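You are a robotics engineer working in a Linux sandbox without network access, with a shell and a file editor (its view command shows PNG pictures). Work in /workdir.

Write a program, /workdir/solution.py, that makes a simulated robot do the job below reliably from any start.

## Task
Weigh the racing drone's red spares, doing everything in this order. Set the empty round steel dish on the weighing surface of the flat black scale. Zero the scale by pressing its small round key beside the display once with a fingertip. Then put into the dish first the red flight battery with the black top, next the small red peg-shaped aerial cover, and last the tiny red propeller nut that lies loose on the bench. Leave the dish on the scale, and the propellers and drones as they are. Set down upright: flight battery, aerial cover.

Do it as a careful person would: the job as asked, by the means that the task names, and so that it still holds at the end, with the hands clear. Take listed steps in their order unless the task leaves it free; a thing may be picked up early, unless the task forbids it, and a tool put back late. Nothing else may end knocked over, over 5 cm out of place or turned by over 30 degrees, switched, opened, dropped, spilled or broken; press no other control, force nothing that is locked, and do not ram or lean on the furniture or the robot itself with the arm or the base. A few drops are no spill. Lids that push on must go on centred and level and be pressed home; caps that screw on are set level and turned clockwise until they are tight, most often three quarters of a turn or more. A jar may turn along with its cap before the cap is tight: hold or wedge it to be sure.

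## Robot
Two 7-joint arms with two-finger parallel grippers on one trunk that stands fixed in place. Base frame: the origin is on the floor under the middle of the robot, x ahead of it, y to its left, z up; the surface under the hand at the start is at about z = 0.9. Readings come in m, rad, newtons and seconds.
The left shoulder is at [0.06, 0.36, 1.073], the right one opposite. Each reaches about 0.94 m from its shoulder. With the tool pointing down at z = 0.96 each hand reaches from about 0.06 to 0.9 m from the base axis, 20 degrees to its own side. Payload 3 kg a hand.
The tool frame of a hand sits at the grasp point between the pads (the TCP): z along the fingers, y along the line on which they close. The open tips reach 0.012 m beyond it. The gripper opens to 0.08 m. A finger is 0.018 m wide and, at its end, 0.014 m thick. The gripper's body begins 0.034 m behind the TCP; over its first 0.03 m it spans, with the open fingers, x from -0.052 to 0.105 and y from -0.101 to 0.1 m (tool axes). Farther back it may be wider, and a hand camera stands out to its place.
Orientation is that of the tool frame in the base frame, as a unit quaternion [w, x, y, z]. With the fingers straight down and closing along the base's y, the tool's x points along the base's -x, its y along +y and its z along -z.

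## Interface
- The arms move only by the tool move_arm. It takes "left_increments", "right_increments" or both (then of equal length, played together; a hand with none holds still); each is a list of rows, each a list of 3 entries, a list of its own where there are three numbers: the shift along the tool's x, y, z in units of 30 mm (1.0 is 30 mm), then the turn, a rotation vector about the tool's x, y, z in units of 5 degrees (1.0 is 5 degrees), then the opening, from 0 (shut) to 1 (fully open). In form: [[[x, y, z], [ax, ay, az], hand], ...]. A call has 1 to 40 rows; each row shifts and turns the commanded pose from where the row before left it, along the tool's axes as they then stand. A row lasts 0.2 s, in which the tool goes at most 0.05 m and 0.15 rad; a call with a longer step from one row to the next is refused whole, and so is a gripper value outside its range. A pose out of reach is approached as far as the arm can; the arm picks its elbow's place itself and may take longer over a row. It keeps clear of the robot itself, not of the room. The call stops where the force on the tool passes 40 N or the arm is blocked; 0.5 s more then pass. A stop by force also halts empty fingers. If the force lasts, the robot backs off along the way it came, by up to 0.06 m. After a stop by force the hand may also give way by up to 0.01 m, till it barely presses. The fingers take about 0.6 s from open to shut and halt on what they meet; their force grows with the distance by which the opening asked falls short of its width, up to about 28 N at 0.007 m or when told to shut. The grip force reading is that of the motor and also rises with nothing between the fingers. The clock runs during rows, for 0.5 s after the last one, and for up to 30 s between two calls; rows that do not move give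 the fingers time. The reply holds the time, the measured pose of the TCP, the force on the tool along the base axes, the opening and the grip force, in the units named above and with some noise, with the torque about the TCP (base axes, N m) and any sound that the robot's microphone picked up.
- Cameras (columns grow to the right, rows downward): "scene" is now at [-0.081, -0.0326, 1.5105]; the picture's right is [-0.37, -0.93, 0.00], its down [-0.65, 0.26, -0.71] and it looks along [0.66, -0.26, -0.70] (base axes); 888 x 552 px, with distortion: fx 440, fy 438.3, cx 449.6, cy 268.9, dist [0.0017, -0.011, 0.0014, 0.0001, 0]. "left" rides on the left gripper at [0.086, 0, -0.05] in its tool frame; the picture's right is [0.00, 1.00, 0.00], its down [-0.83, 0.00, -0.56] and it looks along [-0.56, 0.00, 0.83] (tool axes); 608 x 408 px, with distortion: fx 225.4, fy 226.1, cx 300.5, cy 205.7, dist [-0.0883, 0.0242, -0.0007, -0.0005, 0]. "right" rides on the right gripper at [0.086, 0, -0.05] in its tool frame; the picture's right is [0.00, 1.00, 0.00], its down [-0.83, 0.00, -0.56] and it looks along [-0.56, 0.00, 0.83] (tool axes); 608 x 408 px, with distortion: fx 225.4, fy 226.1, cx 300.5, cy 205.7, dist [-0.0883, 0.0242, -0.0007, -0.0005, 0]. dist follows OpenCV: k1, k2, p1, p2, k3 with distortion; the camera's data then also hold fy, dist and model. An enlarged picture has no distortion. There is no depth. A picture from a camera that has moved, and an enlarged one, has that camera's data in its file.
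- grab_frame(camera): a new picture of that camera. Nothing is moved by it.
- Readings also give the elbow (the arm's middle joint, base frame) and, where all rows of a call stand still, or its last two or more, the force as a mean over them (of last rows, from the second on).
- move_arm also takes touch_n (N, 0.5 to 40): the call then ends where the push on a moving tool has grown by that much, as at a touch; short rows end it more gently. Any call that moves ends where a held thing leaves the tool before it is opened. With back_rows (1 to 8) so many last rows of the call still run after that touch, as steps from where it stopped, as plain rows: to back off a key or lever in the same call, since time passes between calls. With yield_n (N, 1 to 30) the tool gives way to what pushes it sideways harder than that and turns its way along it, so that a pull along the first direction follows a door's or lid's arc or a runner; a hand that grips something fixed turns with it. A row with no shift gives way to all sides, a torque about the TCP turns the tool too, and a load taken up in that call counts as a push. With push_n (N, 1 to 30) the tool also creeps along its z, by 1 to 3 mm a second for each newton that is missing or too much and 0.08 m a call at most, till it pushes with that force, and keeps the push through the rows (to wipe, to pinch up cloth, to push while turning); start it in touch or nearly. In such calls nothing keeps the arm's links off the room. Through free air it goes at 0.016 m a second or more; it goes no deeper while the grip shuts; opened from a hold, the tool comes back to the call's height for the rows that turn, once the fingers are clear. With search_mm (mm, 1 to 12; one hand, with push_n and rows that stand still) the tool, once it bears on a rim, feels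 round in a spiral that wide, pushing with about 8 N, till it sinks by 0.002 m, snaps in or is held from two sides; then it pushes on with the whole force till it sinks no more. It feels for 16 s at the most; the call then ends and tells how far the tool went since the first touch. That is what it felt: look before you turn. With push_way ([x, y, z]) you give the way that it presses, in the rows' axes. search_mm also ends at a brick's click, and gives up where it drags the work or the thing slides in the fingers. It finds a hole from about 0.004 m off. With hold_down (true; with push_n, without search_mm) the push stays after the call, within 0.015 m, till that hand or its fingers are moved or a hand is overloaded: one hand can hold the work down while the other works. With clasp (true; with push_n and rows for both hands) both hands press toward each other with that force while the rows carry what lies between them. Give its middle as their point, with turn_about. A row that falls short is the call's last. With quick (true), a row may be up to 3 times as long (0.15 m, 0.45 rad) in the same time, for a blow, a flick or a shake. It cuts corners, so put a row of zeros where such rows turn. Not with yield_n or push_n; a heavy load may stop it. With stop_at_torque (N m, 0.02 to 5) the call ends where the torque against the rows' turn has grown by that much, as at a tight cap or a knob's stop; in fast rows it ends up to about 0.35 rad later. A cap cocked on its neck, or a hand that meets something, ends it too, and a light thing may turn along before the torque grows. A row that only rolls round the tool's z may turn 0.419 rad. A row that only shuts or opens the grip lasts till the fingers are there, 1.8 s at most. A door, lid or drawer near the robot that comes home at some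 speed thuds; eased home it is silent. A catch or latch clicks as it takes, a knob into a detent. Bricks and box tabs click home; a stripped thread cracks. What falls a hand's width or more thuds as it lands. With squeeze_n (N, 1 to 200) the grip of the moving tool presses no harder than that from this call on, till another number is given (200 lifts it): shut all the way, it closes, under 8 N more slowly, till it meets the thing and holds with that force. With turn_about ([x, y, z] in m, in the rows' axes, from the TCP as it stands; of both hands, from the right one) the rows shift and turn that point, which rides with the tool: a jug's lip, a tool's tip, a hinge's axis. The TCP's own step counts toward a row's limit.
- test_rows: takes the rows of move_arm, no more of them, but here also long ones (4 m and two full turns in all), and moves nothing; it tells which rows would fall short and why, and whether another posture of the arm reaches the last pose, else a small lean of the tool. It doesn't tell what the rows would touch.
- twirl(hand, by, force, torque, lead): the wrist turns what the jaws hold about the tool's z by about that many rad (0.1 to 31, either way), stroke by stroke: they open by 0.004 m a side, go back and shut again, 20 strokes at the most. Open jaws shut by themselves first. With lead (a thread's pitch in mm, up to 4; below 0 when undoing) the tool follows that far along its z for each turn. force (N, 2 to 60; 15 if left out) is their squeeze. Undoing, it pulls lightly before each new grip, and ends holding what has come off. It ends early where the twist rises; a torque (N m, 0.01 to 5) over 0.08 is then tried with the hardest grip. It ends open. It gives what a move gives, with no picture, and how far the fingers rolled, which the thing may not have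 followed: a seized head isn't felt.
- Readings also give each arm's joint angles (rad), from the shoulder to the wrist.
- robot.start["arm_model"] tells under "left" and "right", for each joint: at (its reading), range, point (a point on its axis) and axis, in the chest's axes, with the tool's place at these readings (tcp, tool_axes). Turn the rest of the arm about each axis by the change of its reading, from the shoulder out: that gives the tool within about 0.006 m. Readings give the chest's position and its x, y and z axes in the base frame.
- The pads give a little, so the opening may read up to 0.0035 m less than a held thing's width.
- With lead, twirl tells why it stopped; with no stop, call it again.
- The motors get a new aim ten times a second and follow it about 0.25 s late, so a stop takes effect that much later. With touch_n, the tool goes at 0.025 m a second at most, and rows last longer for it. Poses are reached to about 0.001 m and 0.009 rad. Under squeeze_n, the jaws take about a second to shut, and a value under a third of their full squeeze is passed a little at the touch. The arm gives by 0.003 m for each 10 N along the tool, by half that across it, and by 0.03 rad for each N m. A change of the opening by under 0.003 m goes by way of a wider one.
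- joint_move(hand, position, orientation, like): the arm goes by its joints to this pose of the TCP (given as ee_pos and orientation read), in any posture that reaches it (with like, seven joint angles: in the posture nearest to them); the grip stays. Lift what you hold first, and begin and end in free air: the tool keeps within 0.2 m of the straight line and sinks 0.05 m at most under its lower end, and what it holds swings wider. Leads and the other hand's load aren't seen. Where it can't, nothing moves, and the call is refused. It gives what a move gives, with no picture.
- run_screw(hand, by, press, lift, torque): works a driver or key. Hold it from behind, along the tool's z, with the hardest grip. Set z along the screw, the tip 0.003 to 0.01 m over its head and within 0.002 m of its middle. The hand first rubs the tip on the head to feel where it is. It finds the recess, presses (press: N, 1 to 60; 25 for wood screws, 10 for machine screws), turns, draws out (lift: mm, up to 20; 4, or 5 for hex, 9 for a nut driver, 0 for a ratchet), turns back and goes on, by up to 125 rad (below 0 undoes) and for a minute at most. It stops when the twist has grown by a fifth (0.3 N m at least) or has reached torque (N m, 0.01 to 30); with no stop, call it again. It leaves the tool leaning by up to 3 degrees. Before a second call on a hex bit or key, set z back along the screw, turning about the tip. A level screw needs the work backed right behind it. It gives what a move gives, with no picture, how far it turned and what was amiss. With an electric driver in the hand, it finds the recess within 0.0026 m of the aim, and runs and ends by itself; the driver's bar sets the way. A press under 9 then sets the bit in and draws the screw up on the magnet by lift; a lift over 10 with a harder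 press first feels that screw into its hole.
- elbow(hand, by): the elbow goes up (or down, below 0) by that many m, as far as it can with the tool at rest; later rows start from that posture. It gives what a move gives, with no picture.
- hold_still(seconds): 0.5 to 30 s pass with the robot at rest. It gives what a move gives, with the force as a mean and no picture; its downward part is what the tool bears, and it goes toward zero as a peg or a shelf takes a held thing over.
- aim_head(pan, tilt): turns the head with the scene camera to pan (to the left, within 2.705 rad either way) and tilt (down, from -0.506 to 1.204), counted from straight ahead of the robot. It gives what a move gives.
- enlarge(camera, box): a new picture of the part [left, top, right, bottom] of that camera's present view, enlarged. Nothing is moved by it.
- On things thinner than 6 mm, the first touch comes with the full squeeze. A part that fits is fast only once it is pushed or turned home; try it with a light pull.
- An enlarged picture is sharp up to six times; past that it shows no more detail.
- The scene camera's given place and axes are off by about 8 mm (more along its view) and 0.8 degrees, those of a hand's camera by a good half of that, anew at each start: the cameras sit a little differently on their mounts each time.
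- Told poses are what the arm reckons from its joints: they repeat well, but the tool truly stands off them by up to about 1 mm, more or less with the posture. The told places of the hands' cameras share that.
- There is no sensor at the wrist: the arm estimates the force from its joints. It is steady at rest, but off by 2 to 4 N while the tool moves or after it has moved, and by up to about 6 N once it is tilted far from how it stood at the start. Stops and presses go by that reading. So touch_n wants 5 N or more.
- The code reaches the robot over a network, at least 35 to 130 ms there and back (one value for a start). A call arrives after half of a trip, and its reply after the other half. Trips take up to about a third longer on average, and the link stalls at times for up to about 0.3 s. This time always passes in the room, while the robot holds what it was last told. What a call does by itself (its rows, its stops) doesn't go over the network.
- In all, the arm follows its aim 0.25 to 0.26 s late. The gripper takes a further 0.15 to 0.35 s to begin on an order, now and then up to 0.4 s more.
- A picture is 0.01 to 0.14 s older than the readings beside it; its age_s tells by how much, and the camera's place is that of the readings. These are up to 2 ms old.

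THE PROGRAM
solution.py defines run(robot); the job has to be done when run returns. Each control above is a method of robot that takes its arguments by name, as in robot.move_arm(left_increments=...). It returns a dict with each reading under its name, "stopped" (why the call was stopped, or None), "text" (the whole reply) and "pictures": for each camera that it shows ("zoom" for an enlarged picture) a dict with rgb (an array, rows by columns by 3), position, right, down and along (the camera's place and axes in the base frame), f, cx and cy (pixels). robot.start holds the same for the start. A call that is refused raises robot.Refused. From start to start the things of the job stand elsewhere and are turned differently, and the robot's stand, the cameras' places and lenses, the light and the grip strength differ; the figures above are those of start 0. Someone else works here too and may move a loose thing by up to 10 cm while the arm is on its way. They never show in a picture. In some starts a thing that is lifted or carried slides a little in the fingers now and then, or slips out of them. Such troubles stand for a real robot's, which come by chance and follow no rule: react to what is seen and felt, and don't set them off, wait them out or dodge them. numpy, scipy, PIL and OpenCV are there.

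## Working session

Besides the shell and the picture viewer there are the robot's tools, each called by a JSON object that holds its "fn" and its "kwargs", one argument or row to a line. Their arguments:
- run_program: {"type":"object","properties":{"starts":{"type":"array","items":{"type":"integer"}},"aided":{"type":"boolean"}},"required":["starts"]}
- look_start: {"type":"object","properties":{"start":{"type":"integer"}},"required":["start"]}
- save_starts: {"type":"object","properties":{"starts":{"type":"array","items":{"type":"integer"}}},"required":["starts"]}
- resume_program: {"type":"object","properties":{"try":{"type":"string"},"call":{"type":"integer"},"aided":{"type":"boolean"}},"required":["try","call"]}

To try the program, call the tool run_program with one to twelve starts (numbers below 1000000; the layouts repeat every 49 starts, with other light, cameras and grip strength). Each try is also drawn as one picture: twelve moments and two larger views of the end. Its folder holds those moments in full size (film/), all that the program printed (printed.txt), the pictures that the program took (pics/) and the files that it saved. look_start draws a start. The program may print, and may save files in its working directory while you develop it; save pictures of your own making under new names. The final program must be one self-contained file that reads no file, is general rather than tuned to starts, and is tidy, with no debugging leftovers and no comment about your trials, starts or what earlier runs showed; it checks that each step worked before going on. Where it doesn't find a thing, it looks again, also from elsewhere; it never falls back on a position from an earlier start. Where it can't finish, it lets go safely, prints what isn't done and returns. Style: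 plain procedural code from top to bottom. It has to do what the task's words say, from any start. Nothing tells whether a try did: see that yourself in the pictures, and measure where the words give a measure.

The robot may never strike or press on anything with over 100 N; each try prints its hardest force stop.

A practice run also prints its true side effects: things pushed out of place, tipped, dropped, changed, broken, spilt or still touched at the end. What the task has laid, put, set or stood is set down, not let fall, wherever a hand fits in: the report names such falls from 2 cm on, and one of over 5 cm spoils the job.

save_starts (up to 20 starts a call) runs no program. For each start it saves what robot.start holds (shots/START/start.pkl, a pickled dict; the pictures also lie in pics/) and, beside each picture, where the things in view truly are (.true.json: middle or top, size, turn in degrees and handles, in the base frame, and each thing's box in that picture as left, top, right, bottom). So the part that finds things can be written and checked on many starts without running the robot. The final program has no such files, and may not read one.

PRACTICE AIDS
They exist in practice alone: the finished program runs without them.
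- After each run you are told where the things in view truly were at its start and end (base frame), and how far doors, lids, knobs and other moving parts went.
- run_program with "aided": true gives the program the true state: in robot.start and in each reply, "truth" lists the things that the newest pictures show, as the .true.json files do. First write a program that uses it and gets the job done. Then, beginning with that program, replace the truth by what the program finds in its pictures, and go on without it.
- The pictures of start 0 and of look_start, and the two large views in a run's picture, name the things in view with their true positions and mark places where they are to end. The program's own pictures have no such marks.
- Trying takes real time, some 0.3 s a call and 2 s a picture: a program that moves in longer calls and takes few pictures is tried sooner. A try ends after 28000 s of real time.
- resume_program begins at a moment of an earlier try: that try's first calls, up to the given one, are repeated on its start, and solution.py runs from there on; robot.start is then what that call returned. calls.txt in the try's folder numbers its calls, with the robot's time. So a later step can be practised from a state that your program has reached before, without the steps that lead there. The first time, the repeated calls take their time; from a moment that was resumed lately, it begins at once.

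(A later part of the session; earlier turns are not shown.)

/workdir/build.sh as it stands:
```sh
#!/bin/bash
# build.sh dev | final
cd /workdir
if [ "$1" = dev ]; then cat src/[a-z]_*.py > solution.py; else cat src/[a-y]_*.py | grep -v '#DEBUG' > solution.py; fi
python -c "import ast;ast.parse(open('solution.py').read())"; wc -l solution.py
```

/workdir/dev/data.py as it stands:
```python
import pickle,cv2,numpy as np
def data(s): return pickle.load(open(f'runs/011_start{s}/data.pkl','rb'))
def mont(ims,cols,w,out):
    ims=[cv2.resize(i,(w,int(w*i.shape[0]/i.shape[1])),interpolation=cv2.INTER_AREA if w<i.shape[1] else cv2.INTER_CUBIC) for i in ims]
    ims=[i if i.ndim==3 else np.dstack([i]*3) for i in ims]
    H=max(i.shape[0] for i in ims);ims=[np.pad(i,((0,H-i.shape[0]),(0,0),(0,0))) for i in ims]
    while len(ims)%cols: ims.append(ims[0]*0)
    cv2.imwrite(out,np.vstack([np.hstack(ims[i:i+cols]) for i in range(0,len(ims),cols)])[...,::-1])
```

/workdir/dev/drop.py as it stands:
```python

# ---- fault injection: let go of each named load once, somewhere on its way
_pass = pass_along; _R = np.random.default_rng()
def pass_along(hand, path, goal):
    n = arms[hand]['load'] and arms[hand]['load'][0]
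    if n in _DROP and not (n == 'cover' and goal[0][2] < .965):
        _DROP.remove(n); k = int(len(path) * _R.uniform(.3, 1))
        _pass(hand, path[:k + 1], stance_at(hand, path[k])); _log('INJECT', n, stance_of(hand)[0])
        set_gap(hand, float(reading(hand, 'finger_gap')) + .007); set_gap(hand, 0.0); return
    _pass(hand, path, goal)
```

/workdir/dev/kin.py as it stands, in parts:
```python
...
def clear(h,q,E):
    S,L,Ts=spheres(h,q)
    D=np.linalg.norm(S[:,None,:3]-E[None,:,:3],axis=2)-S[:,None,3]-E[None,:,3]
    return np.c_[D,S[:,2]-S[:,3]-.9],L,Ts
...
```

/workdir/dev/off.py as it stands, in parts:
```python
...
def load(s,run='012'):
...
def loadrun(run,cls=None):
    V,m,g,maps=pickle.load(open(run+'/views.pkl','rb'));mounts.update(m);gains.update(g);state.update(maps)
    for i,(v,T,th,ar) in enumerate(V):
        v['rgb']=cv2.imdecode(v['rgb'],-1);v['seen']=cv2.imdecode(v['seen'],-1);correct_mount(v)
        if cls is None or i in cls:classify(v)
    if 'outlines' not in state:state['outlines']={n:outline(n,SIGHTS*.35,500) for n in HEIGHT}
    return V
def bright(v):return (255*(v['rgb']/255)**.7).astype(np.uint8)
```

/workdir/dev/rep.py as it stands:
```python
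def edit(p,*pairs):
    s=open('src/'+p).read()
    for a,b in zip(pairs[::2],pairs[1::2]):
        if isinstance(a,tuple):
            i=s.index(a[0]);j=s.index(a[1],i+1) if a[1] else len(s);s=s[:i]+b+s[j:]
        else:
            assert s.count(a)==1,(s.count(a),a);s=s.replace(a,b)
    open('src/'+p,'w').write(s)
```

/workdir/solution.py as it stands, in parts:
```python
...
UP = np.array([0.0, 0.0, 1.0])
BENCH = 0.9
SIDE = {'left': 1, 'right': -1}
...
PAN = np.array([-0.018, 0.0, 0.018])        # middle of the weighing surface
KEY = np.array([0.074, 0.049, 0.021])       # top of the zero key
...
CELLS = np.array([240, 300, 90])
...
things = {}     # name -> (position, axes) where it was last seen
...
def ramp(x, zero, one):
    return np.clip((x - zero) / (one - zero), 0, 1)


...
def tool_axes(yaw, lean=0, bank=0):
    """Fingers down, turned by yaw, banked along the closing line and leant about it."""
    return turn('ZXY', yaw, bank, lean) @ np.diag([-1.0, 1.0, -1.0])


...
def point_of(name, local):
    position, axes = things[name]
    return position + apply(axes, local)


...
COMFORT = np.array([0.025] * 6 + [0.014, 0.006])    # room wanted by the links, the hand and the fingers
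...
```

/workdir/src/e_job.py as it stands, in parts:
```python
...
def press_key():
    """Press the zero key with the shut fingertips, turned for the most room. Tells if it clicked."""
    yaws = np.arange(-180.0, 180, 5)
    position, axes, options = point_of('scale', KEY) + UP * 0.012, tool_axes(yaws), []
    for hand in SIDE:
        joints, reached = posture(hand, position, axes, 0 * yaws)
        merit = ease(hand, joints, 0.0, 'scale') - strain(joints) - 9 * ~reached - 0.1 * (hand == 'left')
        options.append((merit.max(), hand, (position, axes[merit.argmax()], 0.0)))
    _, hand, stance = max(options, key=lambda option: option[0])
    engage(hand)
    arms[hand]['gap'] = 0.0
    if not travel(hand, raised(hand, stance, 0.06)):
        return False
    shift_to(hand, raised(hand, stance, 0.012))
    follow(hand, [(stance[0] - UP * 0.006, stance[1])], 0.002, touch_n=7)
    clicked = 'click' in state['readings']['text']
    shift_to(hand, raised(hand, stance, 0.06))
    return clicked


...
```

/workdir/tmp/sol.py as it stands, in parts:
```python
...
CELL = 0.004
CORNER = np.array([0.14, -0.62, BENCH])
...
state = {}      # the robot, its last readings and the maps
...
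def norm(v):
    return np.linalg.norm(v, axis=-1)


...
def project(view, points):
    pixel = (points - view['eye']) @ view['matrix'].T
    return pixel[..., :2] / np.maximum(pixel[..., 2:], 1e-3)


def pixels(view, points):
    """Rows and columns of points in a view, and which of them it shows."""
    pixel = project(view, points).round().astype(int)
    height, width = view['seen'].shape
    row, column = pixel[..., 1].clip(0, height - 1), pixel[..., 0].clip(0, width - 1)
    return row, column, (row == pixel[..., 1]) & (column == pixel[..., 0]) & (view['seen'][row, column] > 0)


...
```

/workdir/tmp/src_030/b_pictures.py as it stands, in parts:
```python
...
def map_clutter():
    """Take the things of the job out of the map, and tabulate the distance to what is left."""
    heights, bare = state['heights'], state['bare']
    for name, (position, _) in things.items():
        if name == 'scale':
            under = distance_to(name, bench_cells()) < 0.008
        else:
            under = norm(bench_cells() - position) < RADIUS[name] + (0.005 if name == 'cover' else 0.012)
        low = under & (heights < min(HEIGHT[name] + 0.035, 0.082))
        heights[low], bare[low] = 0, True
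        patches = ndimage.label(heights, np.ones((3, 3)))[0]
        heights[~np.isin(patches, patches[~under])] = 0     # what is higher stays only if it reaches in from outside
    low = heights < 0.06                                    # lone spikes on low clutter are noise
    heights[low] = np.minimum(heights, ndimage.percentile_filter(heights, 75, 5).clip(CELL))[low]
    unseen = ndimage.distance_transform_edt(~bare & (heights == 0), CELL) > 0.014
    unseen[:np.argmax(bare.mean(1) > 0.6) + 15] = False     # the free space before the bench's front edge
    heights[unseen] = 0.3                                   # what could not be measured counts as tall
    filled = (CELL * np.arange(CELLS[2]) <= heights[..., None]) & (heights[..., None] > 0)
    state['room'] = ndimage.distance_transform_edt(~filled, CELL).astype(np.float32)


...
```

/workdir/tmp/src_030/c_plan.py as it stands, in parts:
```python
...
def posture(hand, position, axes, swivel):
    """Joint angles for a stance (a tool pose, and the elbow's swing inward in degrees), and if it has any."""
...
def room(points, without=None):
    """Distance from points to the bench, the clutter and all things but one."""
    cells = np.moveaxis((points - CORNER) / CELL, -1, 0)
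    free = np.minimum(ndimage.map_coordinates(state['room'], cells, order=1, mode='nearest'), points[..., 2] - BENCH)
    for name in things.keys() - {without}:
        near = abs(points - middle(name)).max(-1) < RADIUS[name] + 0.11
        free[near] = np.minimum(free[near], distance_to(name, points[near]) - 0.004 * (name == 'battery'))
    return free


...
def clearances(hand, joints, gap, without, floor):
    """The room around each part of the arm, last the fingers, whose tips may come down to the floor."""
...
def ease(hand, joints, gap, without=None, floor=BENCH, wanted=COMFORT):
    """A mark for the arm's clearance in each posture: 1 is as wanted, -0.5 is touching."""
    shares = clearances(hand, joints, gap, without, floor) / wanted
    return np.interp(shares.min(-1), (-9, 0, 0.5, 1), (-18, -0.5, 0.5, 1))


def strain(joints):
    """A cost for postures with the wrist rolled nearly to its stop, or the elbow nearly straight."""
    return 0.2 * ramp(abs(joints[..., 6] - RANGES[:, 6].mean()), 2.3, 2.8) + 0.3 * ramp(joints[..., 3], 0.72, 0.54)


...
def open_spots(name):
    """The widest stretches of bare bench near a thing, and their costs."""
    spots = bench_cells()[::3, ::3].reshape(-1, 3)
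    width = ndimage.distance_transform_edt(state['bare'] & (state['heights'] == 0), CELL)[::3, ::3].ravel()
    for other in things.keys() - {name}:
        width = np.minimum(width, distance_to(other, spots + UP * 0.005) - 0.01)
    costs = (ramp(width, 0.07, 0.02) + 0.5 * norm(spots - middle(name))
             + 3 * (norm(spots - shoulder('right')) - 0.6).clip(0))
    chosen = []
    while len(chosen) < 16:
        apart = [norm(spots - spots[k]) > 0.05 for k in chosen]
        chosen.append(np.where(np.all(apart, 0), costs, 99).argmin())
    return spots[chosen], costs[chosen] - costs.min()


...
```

```bash
cd /workdir && sed -i 's/while len(chosen) < 16:/while len(chosen) < 28:/' src/c_plan.py && grep -B8 -A1 'press_key' runs/030_start35/log.txt | sed -E 's/ +/ /g' | cut -c1-250; grep read_display runs/030_start35/log.txt; awk '/pick nut/{f=1} f' runs/030_start35/log.txt | grep -v 'snap ->' | sed -E 's/ +/ /g' | cut -c1-150 | head -60; cat > dev/motor.py <<'E'
import pickle,sys
V=pickle.load(open(sys.argv[1]+'/views.pkl','rb'))[0];last={}
for i,(v,T,th,ar) in enumerate(V):
    for n,t in T.items():
        if 'nut' in n or n in('steel parts dish','dish top','flight battery','aerial cover') or 'usb' in n:continue
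        k=[round(c,2) for c in t['centre']],{a:(round(b) if isinstance(b,float) else b) for a,b in t.items() if a in('yaw','at','turned_to','angle','state','joint')}
        o=last.get(n)
        if o and (max(abs(a-b) for a,b in zip(o['centre'],t['centre']))>.0025 or abs((o.get('yaw')or 0)-(t.get('yaw')or 0))>2):print(i,n,o['centre'],o.get('yaw'),'->',t['centre'],t.get('yaw'))
        last[n]=t
E
python dev/motor.py runs/030_start35
```

```text
 184 snap -> view 43 right
 184 read_display -> 0.049 0.61
 184 route -> None z 1.06 [186 267 239 175 132 69 18 46] 
 189 #136 m r [0.5273, 0.0599, 0.9925] y-145 l-0 b0 s0 sw-28 q4 1.83 gap 0.0 F [0.5, 0.0, 1.0] 
 189 travel -> ok
 190 #137 m r [0.529, 0.0593, 0.9454] y-145 l0 b-0 s0 sw-30 q4 1.86 gap 0.0 F [0.6, 0.0, 0.1] 
 192 #138 m r [0.5277, 0.0599, 0.9382] y-145 l0 b-0 s0 sw-30 q4 1.87 gap 0.0 F [1.0, -0.7, -1.1] stopped in row 7 (right hand): the force on the tool changed by as much as was asked; the commanded pose now lies on the row's line, as far along as the 
 193 #139 m r [0.5282, 0.0602, 0.9926] y-145 l-1 b0 s0 sw-28 q4 1.81 gap 0.0 F [1.0, -0.9, -1.2] 
 193 press_key -> False
 193 route -> None z 1.06 [187 267 238 173 131 68 17 54] 
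--
 201 snap -> view 45 right
 201 read_display -> 0.0495 0.60
 201 route -> None z 1.06 [186 267 239 175 132 69 18 55] 
 206 #146 m r [0.5273, 0.0602, 0.9922] y-145 l-0 b0 s0 sw-28 q4 1.82 gap 0.0 F [0.4, -0.6, -0.7] 
 206 travel -> ok
 207 #147 m r [0.5283, 0.0604, 0.9457] y-145 l0 b0 s0 sw-29 q4 1.86 gap 0.0 F [0.2, -0.4, 0.6] 
 209 #148 m r [0.5283, 0.0596, 0.9316] y-145 l0 b-0 s0 sw-29 q4 1.87 gap 0.0 F [0.9, 0.6, 1.5] stopped in row 10 (right hand): the force on the tool changed by as much as was asked; the commanded pose now lies on the row's line, as far along as the t
 211 #149 m r [0.5281, 0.0596, 0.9925] y-145 l0 b-0 s0 sw-27 q4 1.83 gap 0.0 F [0.0, 0.2, -1.3] 
 211 press_key -> True
 211 route -> None z 1.06 [187 267 239 175 132 68 18 55] 
  184 read_display -> 0.049 0.61
  199 read_display -> 0.049 0.60
  201 read_display -> 0.0495 0.60
  216 read_display -> 0.029 0.60
 429 pick nut l [0.4792, -0.1259, 0.9144] y-113 l10 b0 s0 [163 189 150 109 97 55 14 6]
 429 route -> None z 1.33 [181 261 232 108 34 34 37 31] 
 436 #283 m r [0.4217, -0.4504, 1.3302] y50 l-0 b0 s0 sw-81 q4 1.82 gap 0.0336 F [0.7, 0.1, -0.1] 
 436 travel -> ok
 436 route -> None z 1.33 [160 200 147 41 8 9 31 55] 
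 442 #284 m l [0.4795, -0.1262, 0.9849] y-113 l10 b0 s0 sw-12 q4 1.71 gap 0.0264 F [1.2, -1.2, 0.6] 
 442 travel -> ok
 444 accept -> nut True 0.84 [ 0.478 -0.127 0.903] z[0. 0. 1.] yaw 0 TRUE [0.477, -0.126, 0.903] yaw -90.0 tilt 0 foot 0.9
 446 #287 m l [0.4781, -0.1273, 0.9341] y-113 l10 b-0 s0 sw-13 q4 1.74 gap 0.0264 F [-0.8, 0.6, 1.0] 
 448 accept -> nut True 0.85 [ 0.478 -0.127 0.903] z[0. 0. 1.] yaw 0 TRUE [0.477, -0.126, 0.903] yaw -90.0 tilt 0 foot 0.9
 449 #290 m l [0.4778, -0.127, 0.9141] y-113 l10 b-0 s0 sw-14 q4 1.75 gap 0.0264 F [2.4, 1.2, 1.7] 
 451 #291 m l [0.4778, -0.1271, 0.9136] y-113 l10 b-0 s0 sw-14 q4 1.75 gap 0.0264 F [2.6, 0.6, 0.2] stopped in row 6 (left hand): the force on the too
 452 #292 m l [0.4779, -0.1271, 0.9136] y-113 l10 b-0 s0 sw-14 q4 1.75 gap 0.0264 F [2.8, 0.7, 0.2] 
 454 #293 m l [0.4778, -0.127, 0.9137] y-113 l10 b0 s0 sw-13 q4 1.76 gap 0.0102 F [2.6, -0.5, -1.3] 
 455 #294 m l [0.4775, -0.1269, 0.9342] y-113 l10 b0 s0 sw-13 q4 1.75 gap 0.0102 F [0.7, -1.0, -1.6] 
 455 pick -> True
 455 put in_dish
 455 route -> nut z [0.94 0.99 0.99 0.99] [163 192 153 167 168 77 24 13] 19
 458 #295 m l [0.4282, -0.0278, 0.971] y-113 l10 b-0 s0 sw-4 q4 2.17 gap 0.01 F [1.4, 1.8, -0.4] 
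 458 travel -> ok
 458 lower [165 214 166 166 174 44 8 5]
 460 HELD nut [ 0.428 -0.027 0.961] TRUE [0.429, -0.027, 0.961] yaw -91.0 tilt 2 foot 0.957
 464 #299 m l [0.4281, -0.0273, 0.9457] y-113 l10 b-0 s0 sw-5 q4 2.19 gap 0.01 F [0.9, -1.1, 1.1] stopped in row 16 (left hand): the force on the tool
 465 #300 m l [0.4281, -0.0273, 0.9456] y-113 l10 b-0 s0 sw-5 q4 2.19 gap 0.0161 F [0.9, -0.9, 0.5] 
 466 #301 m l [0.4281, -0.0273, 0.9456] y-113 l10 b-0 s0 sw-5 q4 2.19 gap 0.0221 F [0.7, -1.1, 0.3] 
 468 #302 m l [0.428, -0.0277, 1.0262] y-113 l10 b0 s0 sw-2 q4 2.12 gap 0.0221 F [0.5, 1.1, -1.3] 
 468 put -> True
 470 accept -> nut True 0.82 [ 0.429 -0.027 0.935] z[0. 0. 1.] yaw 0 TRUE [0.428, -0.026, 0.935] yaw -92.0 tilt 0 foot 0.932
 470 route -> None z 1.07 [163 214 172 166 184 186 54 14] 
 473 #305 m l [0.4171, 0.0092, 1.0673] y-180 l15 b0 s0 sw6 q4 2.38 gap 0.0221 F [2.3, 0.2, -2.3] 
 473 travel -> ok
 474 route -> None z 1.07 [163 219 175 147 130 104 49 39] 
 483 #308 m l [0.4481, 0.0255, 1.0676] y60 l15 b0 s0 sw5 q4 2.22 gap 0.0221 F [1.7, 0.0, -1.0] 
 484 #309 m l [0.448, 0.0255, 1.0677] y60 l15 b0 s0 sw5 q4 2.22 gap 0.0221 F [1.2, -0.1, -0.3] 
 484 travel -> ok
 485 route -> None z 1.07 [164 214 153 141 131 114 65 44] 
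 488 #312 m l [0.4567, 0.0094, 1.067] y0 l15 b0 s0 sw-3 q4 1.97 gap 0.0221 F [1.1, 1.1, -0.2] 
 488 travel -> ok
 490 accept -> battery True 0.50 [0.416 0.031 0.969] z[0. 0. 1.] yaw 30 TRUE [0.417, 0.028, 0.971] yaw -152.0 tilt 0 foot 0.932
 490 accept -> cover True 0.74 [0.472 0. 0.947] z[0. 0. 1.] yaw 0 TRUE [0.471, 0.0, 0.946] yaw 96.0 tilt 0 foot 0.932
 490 accept -> nut True 0.72 [ 0.43 -0.026 0.935] z[0. 0. 1.] yaw 0 TRUE [0.428, -0.026, 0.935] yaw -92.0 tilt 0 foot 0.932
 490 route -> None z 1.33 [160 214 153 43 9 9 17 20] 
 496 #315 m l [0.4221, 0.4495, 1.3306] y-50 l0 b-0 s0 sw-0 q4 1.89 gap 0.0221 F [1.4, -1.4, -1.0] 
 496 travel -> ok
 496 END scale TRUE [0.45, 0.01, 0.909] yaw 90.0 tilt 0 foot 0.9
 496 END dish TRUE [0.436, 0.01, 0.939] yaw -60.0 tilt 0 foot 0.918
 496 END battery TRUE [0.417, 0.028, 0.971] yaw -152.0 tilt 0 foot 0.932
 496 END cover TRUE [0.471, 0.0, 0.946] yaw 96.0 tilt 0 foot 0.932
 496 END nut TRUE [0.428, -0.026, 0.935] yaw -92.0 tilt 0 foot 0.932
 496 real 653 cpu 72Traceback (most recent call last):
  File "/workdir/dev/motor.py", line 6, in <module>
    k=[round(c,2) for c in t['centre']],{a:(round(b) if isinstance(b,float) else b) for a,b in t.items() if a in('yaw','at','turned_to','angle','state','joint')}
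                           ~^^^^^^^^^^
KeyError: 'centre'
```

```bash
cd /workdir && cat > dev/motor.py <<'E'
import pickle,sys
for r in sys.argv[1:]:
  V=pickle.load(open(r+'/views.pkl','rb'))[0];last={}
  for i,(v,T,th,ar) in enumerate(V):
    for n,t in T.items():
        if 'motor' not in n and 'drone' not in n and 'propeller' not in n or 'nut' in n or 'centre' not in t:continue
        o=last.get(n)
        if o and (max(abs(a-b) for a,b in zip(o['centre'],t['centre']))>.0025 or abs((o.get('yaw')or 0)-(t.get('yaw')or 0))>2 or str(o.get('moves'))[:0]!=''):print(r,i,n,o['centre'],o.get('yaw'),'->',t['centre'],t.get('yaw'))
        last[n]=t
  s=None
  for i,(v,T,th,ar) in enumerate(V):
    t={k:x for k,x in T.get('research drone rear right motor',{}).items() if k not in('box','boxes','name')}
    if str(t)!=s:print(i,str(t)[:300]);s=str(t)
E
python dev/motor.py runs/030_start35 | grep -v 'propeller' | tail -12
```

```text
0 {'centre': [0.521, 0.152, 1.054], 'handles': [[0.521, 0.152, 1.053]], 'moves': 'turns', 'axis': [0.0, 0.0, 1.0], 'pivot': [0.521, 0.152, 1.043], 'now': -0.0, 'shut_open': [0.0, 360.0]}
44 {'centre': [0.523, 0.152, 1.054], 'handles': [[0.523, 0.152, 1.053]], 'moves': 'turns', 'axis': [0.0, 0.0, 1.0], 'pivot': [0.523, 0.152, 1.043], 'now': -7.2, 'shut_open': [0.0, 360.0]}
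```

```bash
cd /workdir && awk '/pick dish/{f=1} /view 44/{exit} f' runs/030_start35/log.txt | sed -E 's/ +/ /g' | cut -c1-150 | tail -42
```

```text
 147 travel -> ok
 147 lower [186 266 265 182 104 99 51 10]
 148 HELD dish [0.437 0.009 0.962] TRUE [0.436, 0.009, 0.962] yaw -60.0 tilt 2 foot 0.938
 148 snap -> view 36 right
 148 snap -> view 37 scene
 152 #117 m r [0.3792, 0.049, 0.9495] y56 l-0 b-19 s0 sw18 q4 2.32 gap 0.0046 F [-0.4, -0.8, -2.1] stopped in row 14 (right hand): the force on the to
 153 #118 m r [0.3801, 0.0482, 0.9493] y56 l-0 b-18 s0 sw18 q4 2.32 gap 0.0106 F [-1.2, 0.2, -1.0] 
 154 #119 m r [0.3802, 0.0482, 0.9493] y56 l-0 b-18 s0 sw18 q4 2.31 gap 0.0256 F [-0.8, -0.1, -0.9] 
 157 #120 m r [0.3798, 0.048, 1.0288] y56 l-0 b-18 s0 sw13 q4 2.24 gap 0.0256 F [0.2, 0.3, -0.5] 
 157 put -> True
 158 snap -> view 38 right
 158 accept -> dish False 0.52 [0.436 0.01 0.939] z[0. 0. 1.] yaw 0 TRUE [0.436, 0.01, 0.939] yaw -60.0 tilt 0 foot 0.918
 158 search dish
 158 route -> None z 1.04 [182 258 263 217 151 126 75 49] 
 165 #123 m r [0.415, 0.0105, 1.0375] y-180 l15 b0 s0 sw8 q4 2.38 gap 0.0256 F [-0.8, -0.2, -1.6] 
 165 travel -> ok
 166 snap -> view 39 right
 166 route -> None z 1.04 [182 258 255 190 124 94 51 83] 
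 170 #126 m r [0.4401, 0.0303, 1.0371] y80 l15 b0 s0 sw-11 q4 1.93 gap 0.0256 F [0.3, -0.4, -0.9] 
 170 travel -> ok
 171 snap -> view 40 right
 171 route -> None z 1.04 [186 267 242 190 123 100 54 83] 
 175 #129 m r [0.4553, 0.0101, 1.038] y-0 l15 b-0 s0 sw-7 q4 1.97 gap 0.0256 F [-0.4, -0.2, -0.5] 
 175 travel -> ok
 176 snap -> view 41 right
 176 snap -> view 42 scene
 176 accept -> dish True 0.60 [0.438 0.009 0.939] z[0. 0. 1.] yaw 0 TRUE [0.436, 0.01, 0.939] yaw -60.0 tilt 0 foot 0.918
 176 route -> None z 1.04 [186 267 242 191 129 76 38 62] 
 183 #133 m r [0.5129, 0.0234, 1.0374] y140 l15 b0 s0 sw-11 q4 1.96 gap 0.0256 F [0.7, 0.6, -1.8] 
 183 travel -> ok
 184 snap -> view 43 right
 184 read_display -> 0.049 0.61
 184 route -> None z 1.06 [186 267 239 175 132 69 18 46] 
 189 #136 m r [0.5273, 0.0599, 0.9925] y-145 l-0 b0 s0 sw-28 q4 1.83 gap 0.0 F [0.5, 0.0, 1.0] 
 189 travel -> ok
 190 #137 m r [0.529, 0.0593, 0.9454] y-145 l0 b-0 s0 sw-30 q4 1.86 gap 0.0 F [0.6, 0.0, 0.1] 
 192 #138 m r [0.5277, 0.0599, 0.9382] y-145 l0 b-0 s0 sw-30 q4 1.87 gap 0.0 F [1.0, -0.7, -1.1] stopped in row 7 (right hand): the force on the tool 
 193 #139 m r [0.5282, 0.0602, 0.9926] y-145 l-1 b0 s0 sw-28 q4 1.81 gap 0.0 F [1.0, -0.9, -1.2] 
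 193 press_key -> False
 193 route -> None z 1.06 [187 267 238 173 131 68 17 54] 
 198 #140 m r [0.5125, 0.0244, 1.0381] y140 l15 b-0 s0 sw-11 q4 1.96 gap 0.0 F [0.7, -0.1, -0.7] 
 198 travel -> ok
```

```bash
cd /workdir && cat > dev/m13.py <<'E'
from off import *
ims=[]
for r in sys.argv[1:]:
    V=loadrun('runs/'+r,[]);T=V[33][1];c=np.array(T['research drone rear right motor']['centre'])
    H=state['heights'];im=cv2.applyColorMap((255*np.sqrt(H/.3).clip(0,1)).astype(np.uint8),cv2.COLORMAP_TURBO);im[(H==0)&state['bare']]=200
    im=cv2.resize(im,None,fx=8,fy=8,interpolation=0);p=(8*((c-CORNER)/CELL+.5)).astype(int)
    cv2.circle(im,(int(p[1]),int(p[0])),35,(0,0,0),1);ims.append(im[p[0]-120:p[0]+120,p[1]-120:p[1]+120][::-1,::-1])
k=len(ims)//2
vs=sorted([v[0] for v in V[2:] if pixels(v[0],c)[2]],key=lambda v:norm(v['eye']-c))[:2*k:2];row=[]
for v in vs:
    u=project(v,c);s=.05*225/norm(v['eye']-c)/120
    row.append(cv2.warpAffine(bright(v)[...,::-1],np.array([[s,0,u[0]-120*s],[0,s,u[1]-120*s]]),(240,240),flags=cv2.WARP_INVERSE_MAP|cv2.INTER_CUBIC))
cv2.imwrite('tmp/map.png',np.vstack([np.hstack(ims[:k]),np.hstack(ims[k:]),np.hstack(row)]))
E
python dev/m13.py 030_start{0,3,4,9,12,15,17,35}
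```

```text
(no output)
```

View /workdir/tmp/map.png

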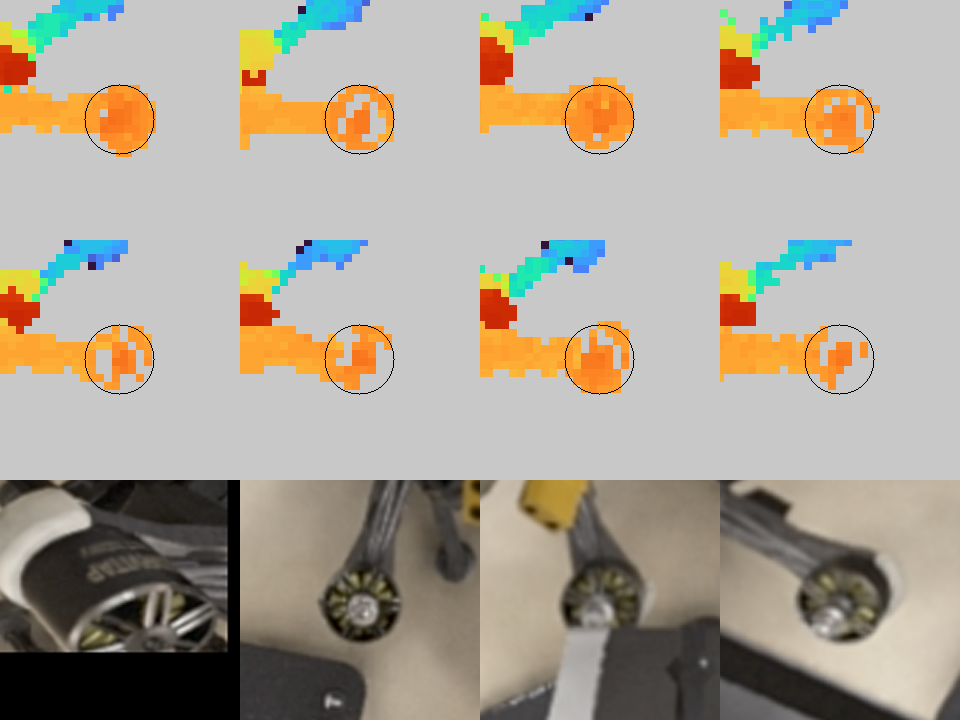

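```bash
cd /workdir && cat > tmp/e.py <<'E'
import sys;sys.path.insert(0,'dev')
from rep import edit
edit('b_pictures.py',
"    unseen = ndimage.distance_transform_edt(~bare","    np.maximum(heights, ndimage.grey_closing(heights * (heights > 0.1), 5), out=heights)     # so are holes in tall clutter\n    unseen = ndimage.distance_transform_edt(~bare")
edit('c_plan.py',
'''    free = np.minimum(ndimage.map_coordinates(state['room'], cells, order=1, mode='nearest'), points[..., 2] - BENCH)
''','''    free = ndimage.map_coordinates(state['room'], cells, order=1, mode='nearest')
    free = np.minimum(np.hypot(free, CELL * (cells[2] - CELLS[2]).clip(0)), points[..., 2] - BENCH)
''',
'''    """A mark for the arm's clearance in each posture: 1 is as wanted, -0.5 is touching."""
    shares = clearances(hand, joints, gap, without, floor) / wanted
    return np.interp(shares.min(-1), (-9, 0, 0.5, 1), (-18, -0.5, 0.5, 1))
''','''    """A mark for the arm's clearance in each posture: -0.5 is touching, 1 is as wanted, spare room adds a little."""
    shares = clearances(hand, joints, gap, without, floor) / wanted
    return np.interp(shares.min(-1), (-9, 0, 0.5, 1), (-18, -0.5, 0.5, 1)) + 0.04 * ramp(shares[..., :7].min(-1), 1, 3)
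''')
E
python tmp/e.py && ./build.sh dev && (echo "_DROP = ['cover','nut']"; cat dev/drop.py) >> solution.py; cat > dev/m14.py <<'E'
from m10 import *
for r in sys.argv[1:]:
    V=loadrun('runs/'+r,[]);things.clear();things.update(next(v[2] for v in V if len(v[2])==5));map_clutter();things['dish']=(point_of('scale',PAN),np.eye(3))
    yaws = np.arange(-180.0, 180, 5);position, axes = point_of('scale', KEY) + UP * 0.012, tool_axes(yaws)
    for hand in SIDE:
        joints, reached = posture(hand, position, axes, 0 * yaws);merit = ease(hand, joints, 0.0, 'scale') - strain(joints) - 9 * ~reached;k=merit.argmax()
        print(r,hand,yaws[k],'%.3f'%merit[k],np.round(1000*clearances(hand,joints[k],0,'scale',BENCH)))
E
python dev/m14.py 030_start{35,0,3}
```

```text
1450 solution.py
030_start35 left 35.0 0.737 [165. 215. 154.  82.  48.  19.  10.  18.]
030_start35 right -145.0 0.736 [185. 278. 245. 108.  53.  19.  10.  18.]
030_start0 left -140.0 0.665 [ 95. 140. 151.  73.  45.  31.   9.  16.]
030_start0 right 40.0 0.665 [134. 217. 223. 111.  51.  31.   9.  16.]
030_start3 left -145.0 0.726 [148. 214. 172.  92.  55.  34.  10.  18.]
030_start3 right 35.0 0.728 [167. 262. 205. 115.  55.  34.  10.  18.]
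```

```bash
cd /workdir && cat > dev/m14.py <<'E'
from m10 import *
for r in sys.argv[1:]:
    V=loadrun('runs/'+r,[]);things.clear();things.update(next(v[2] for v in V if len(v[2])==5));map_clutter();things['dish']=(point_of('scale',PAN),np.eye(3))
    yaws = np.arange(-90.0, 100, 10);position, axes = point_of('scale', KEY) + UP * 0.012, tool_axes(yaws);hand='right'
    joints, reached = posture(hand, position, axes, 0 * yaws);j2=posture(hand, position+UP*.03, axes, 0 * yaws)[0]
    for k in range(len(yaws)):print(yaws[k],np.round(1000*clearances(hand,joints[k],0,'scale',BENCH))[4:],np.round(1000*clearances(hand,j2[k],0,'scale',BENCH))[4:])
E
python dev/m14.py 030_start0
```

```text
-90.0 [ 51.  31. -22.  -2.] [ 71.  40. -22.  10.]
-80.0 [ 51.  31. -22.  -2.] [ 71.  40. -22.  10.]
-70.0 [ 51.  31. -12.  -2.] [ 71.  40. -12.  11.]
-60.0 [51. 31.  4. -2.] [71. 40.  4. 12.]
-50.0 [51. 31.  4. -2.] [71. 40. 20. 11.]
-40.0 [51. 31.  4. -2.] [71. 40. 23. 10.]
-30.0 [51. 31.  4. -0.] [71. 40.  9. 10.]
-20.0 [51. 31. -5.  2.] [71. 40. -5. 11.]
-10.0 [ 51.  31. -17.   3.] [ 71.  40. -17.  12.]
0.0 [ 51.  31. -25.   8.] [ 71.  40. -24.  13.]
10.0 [ 51.  31. -23.  14.] [ 71.  40. -23.  15.]
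20.0 [ 51.  31. -14.  18.] [ 71.  40. -13.  18.]
30.0 [51. 31. -0. 19.] [71. 40.  0. 18.]
40.0 [51. 31.  9. 16.] [71. 40. 14. 16.]
50.0 [51. 31.  7. 11.] [71. 40. 27. 14.]
60.0 [51. 31.  4.  5.] [71. 40. 27. 13.]
70.0 [51. 31.  4.  2.] [71. 40. 23. 11.]
80.0 [51. 31.  4.  1.] [71. 40. 23. 10.]
90.0 [51. 31.  4. -2.] [71. 40. 25. 10.]
```

```bash
cd /workdir && cat > tmp/e.py <<'E'
import sys;sys.path.insert(0,'dev')
from rep import edit
edit('e_job.py',
'''        merit = ease(hand, joints, 0.0, 'scale') - strain(joints) - 9 * ~reached - 0.1 * (hand == 'left')
''','''        coming = posture(hand, position + UP * 0.03, axes, 0 * yaws)[0]
        merit = (ease(hand, joints, 0.0, 'scale') + ease(hand, coming, 0.0, 'scale', BENCH, 1.7 * COMFORT)
                 - strain(joints) - 9 * ~reached - 0.1 * (hand == 'left'))
''')
E
python tmp/e.py && ./build.sh dev && (echo "_DROP = ['cover','nut']"; cat dev/drop.py) >> solution.py
```

```text
1452 solution.py
```

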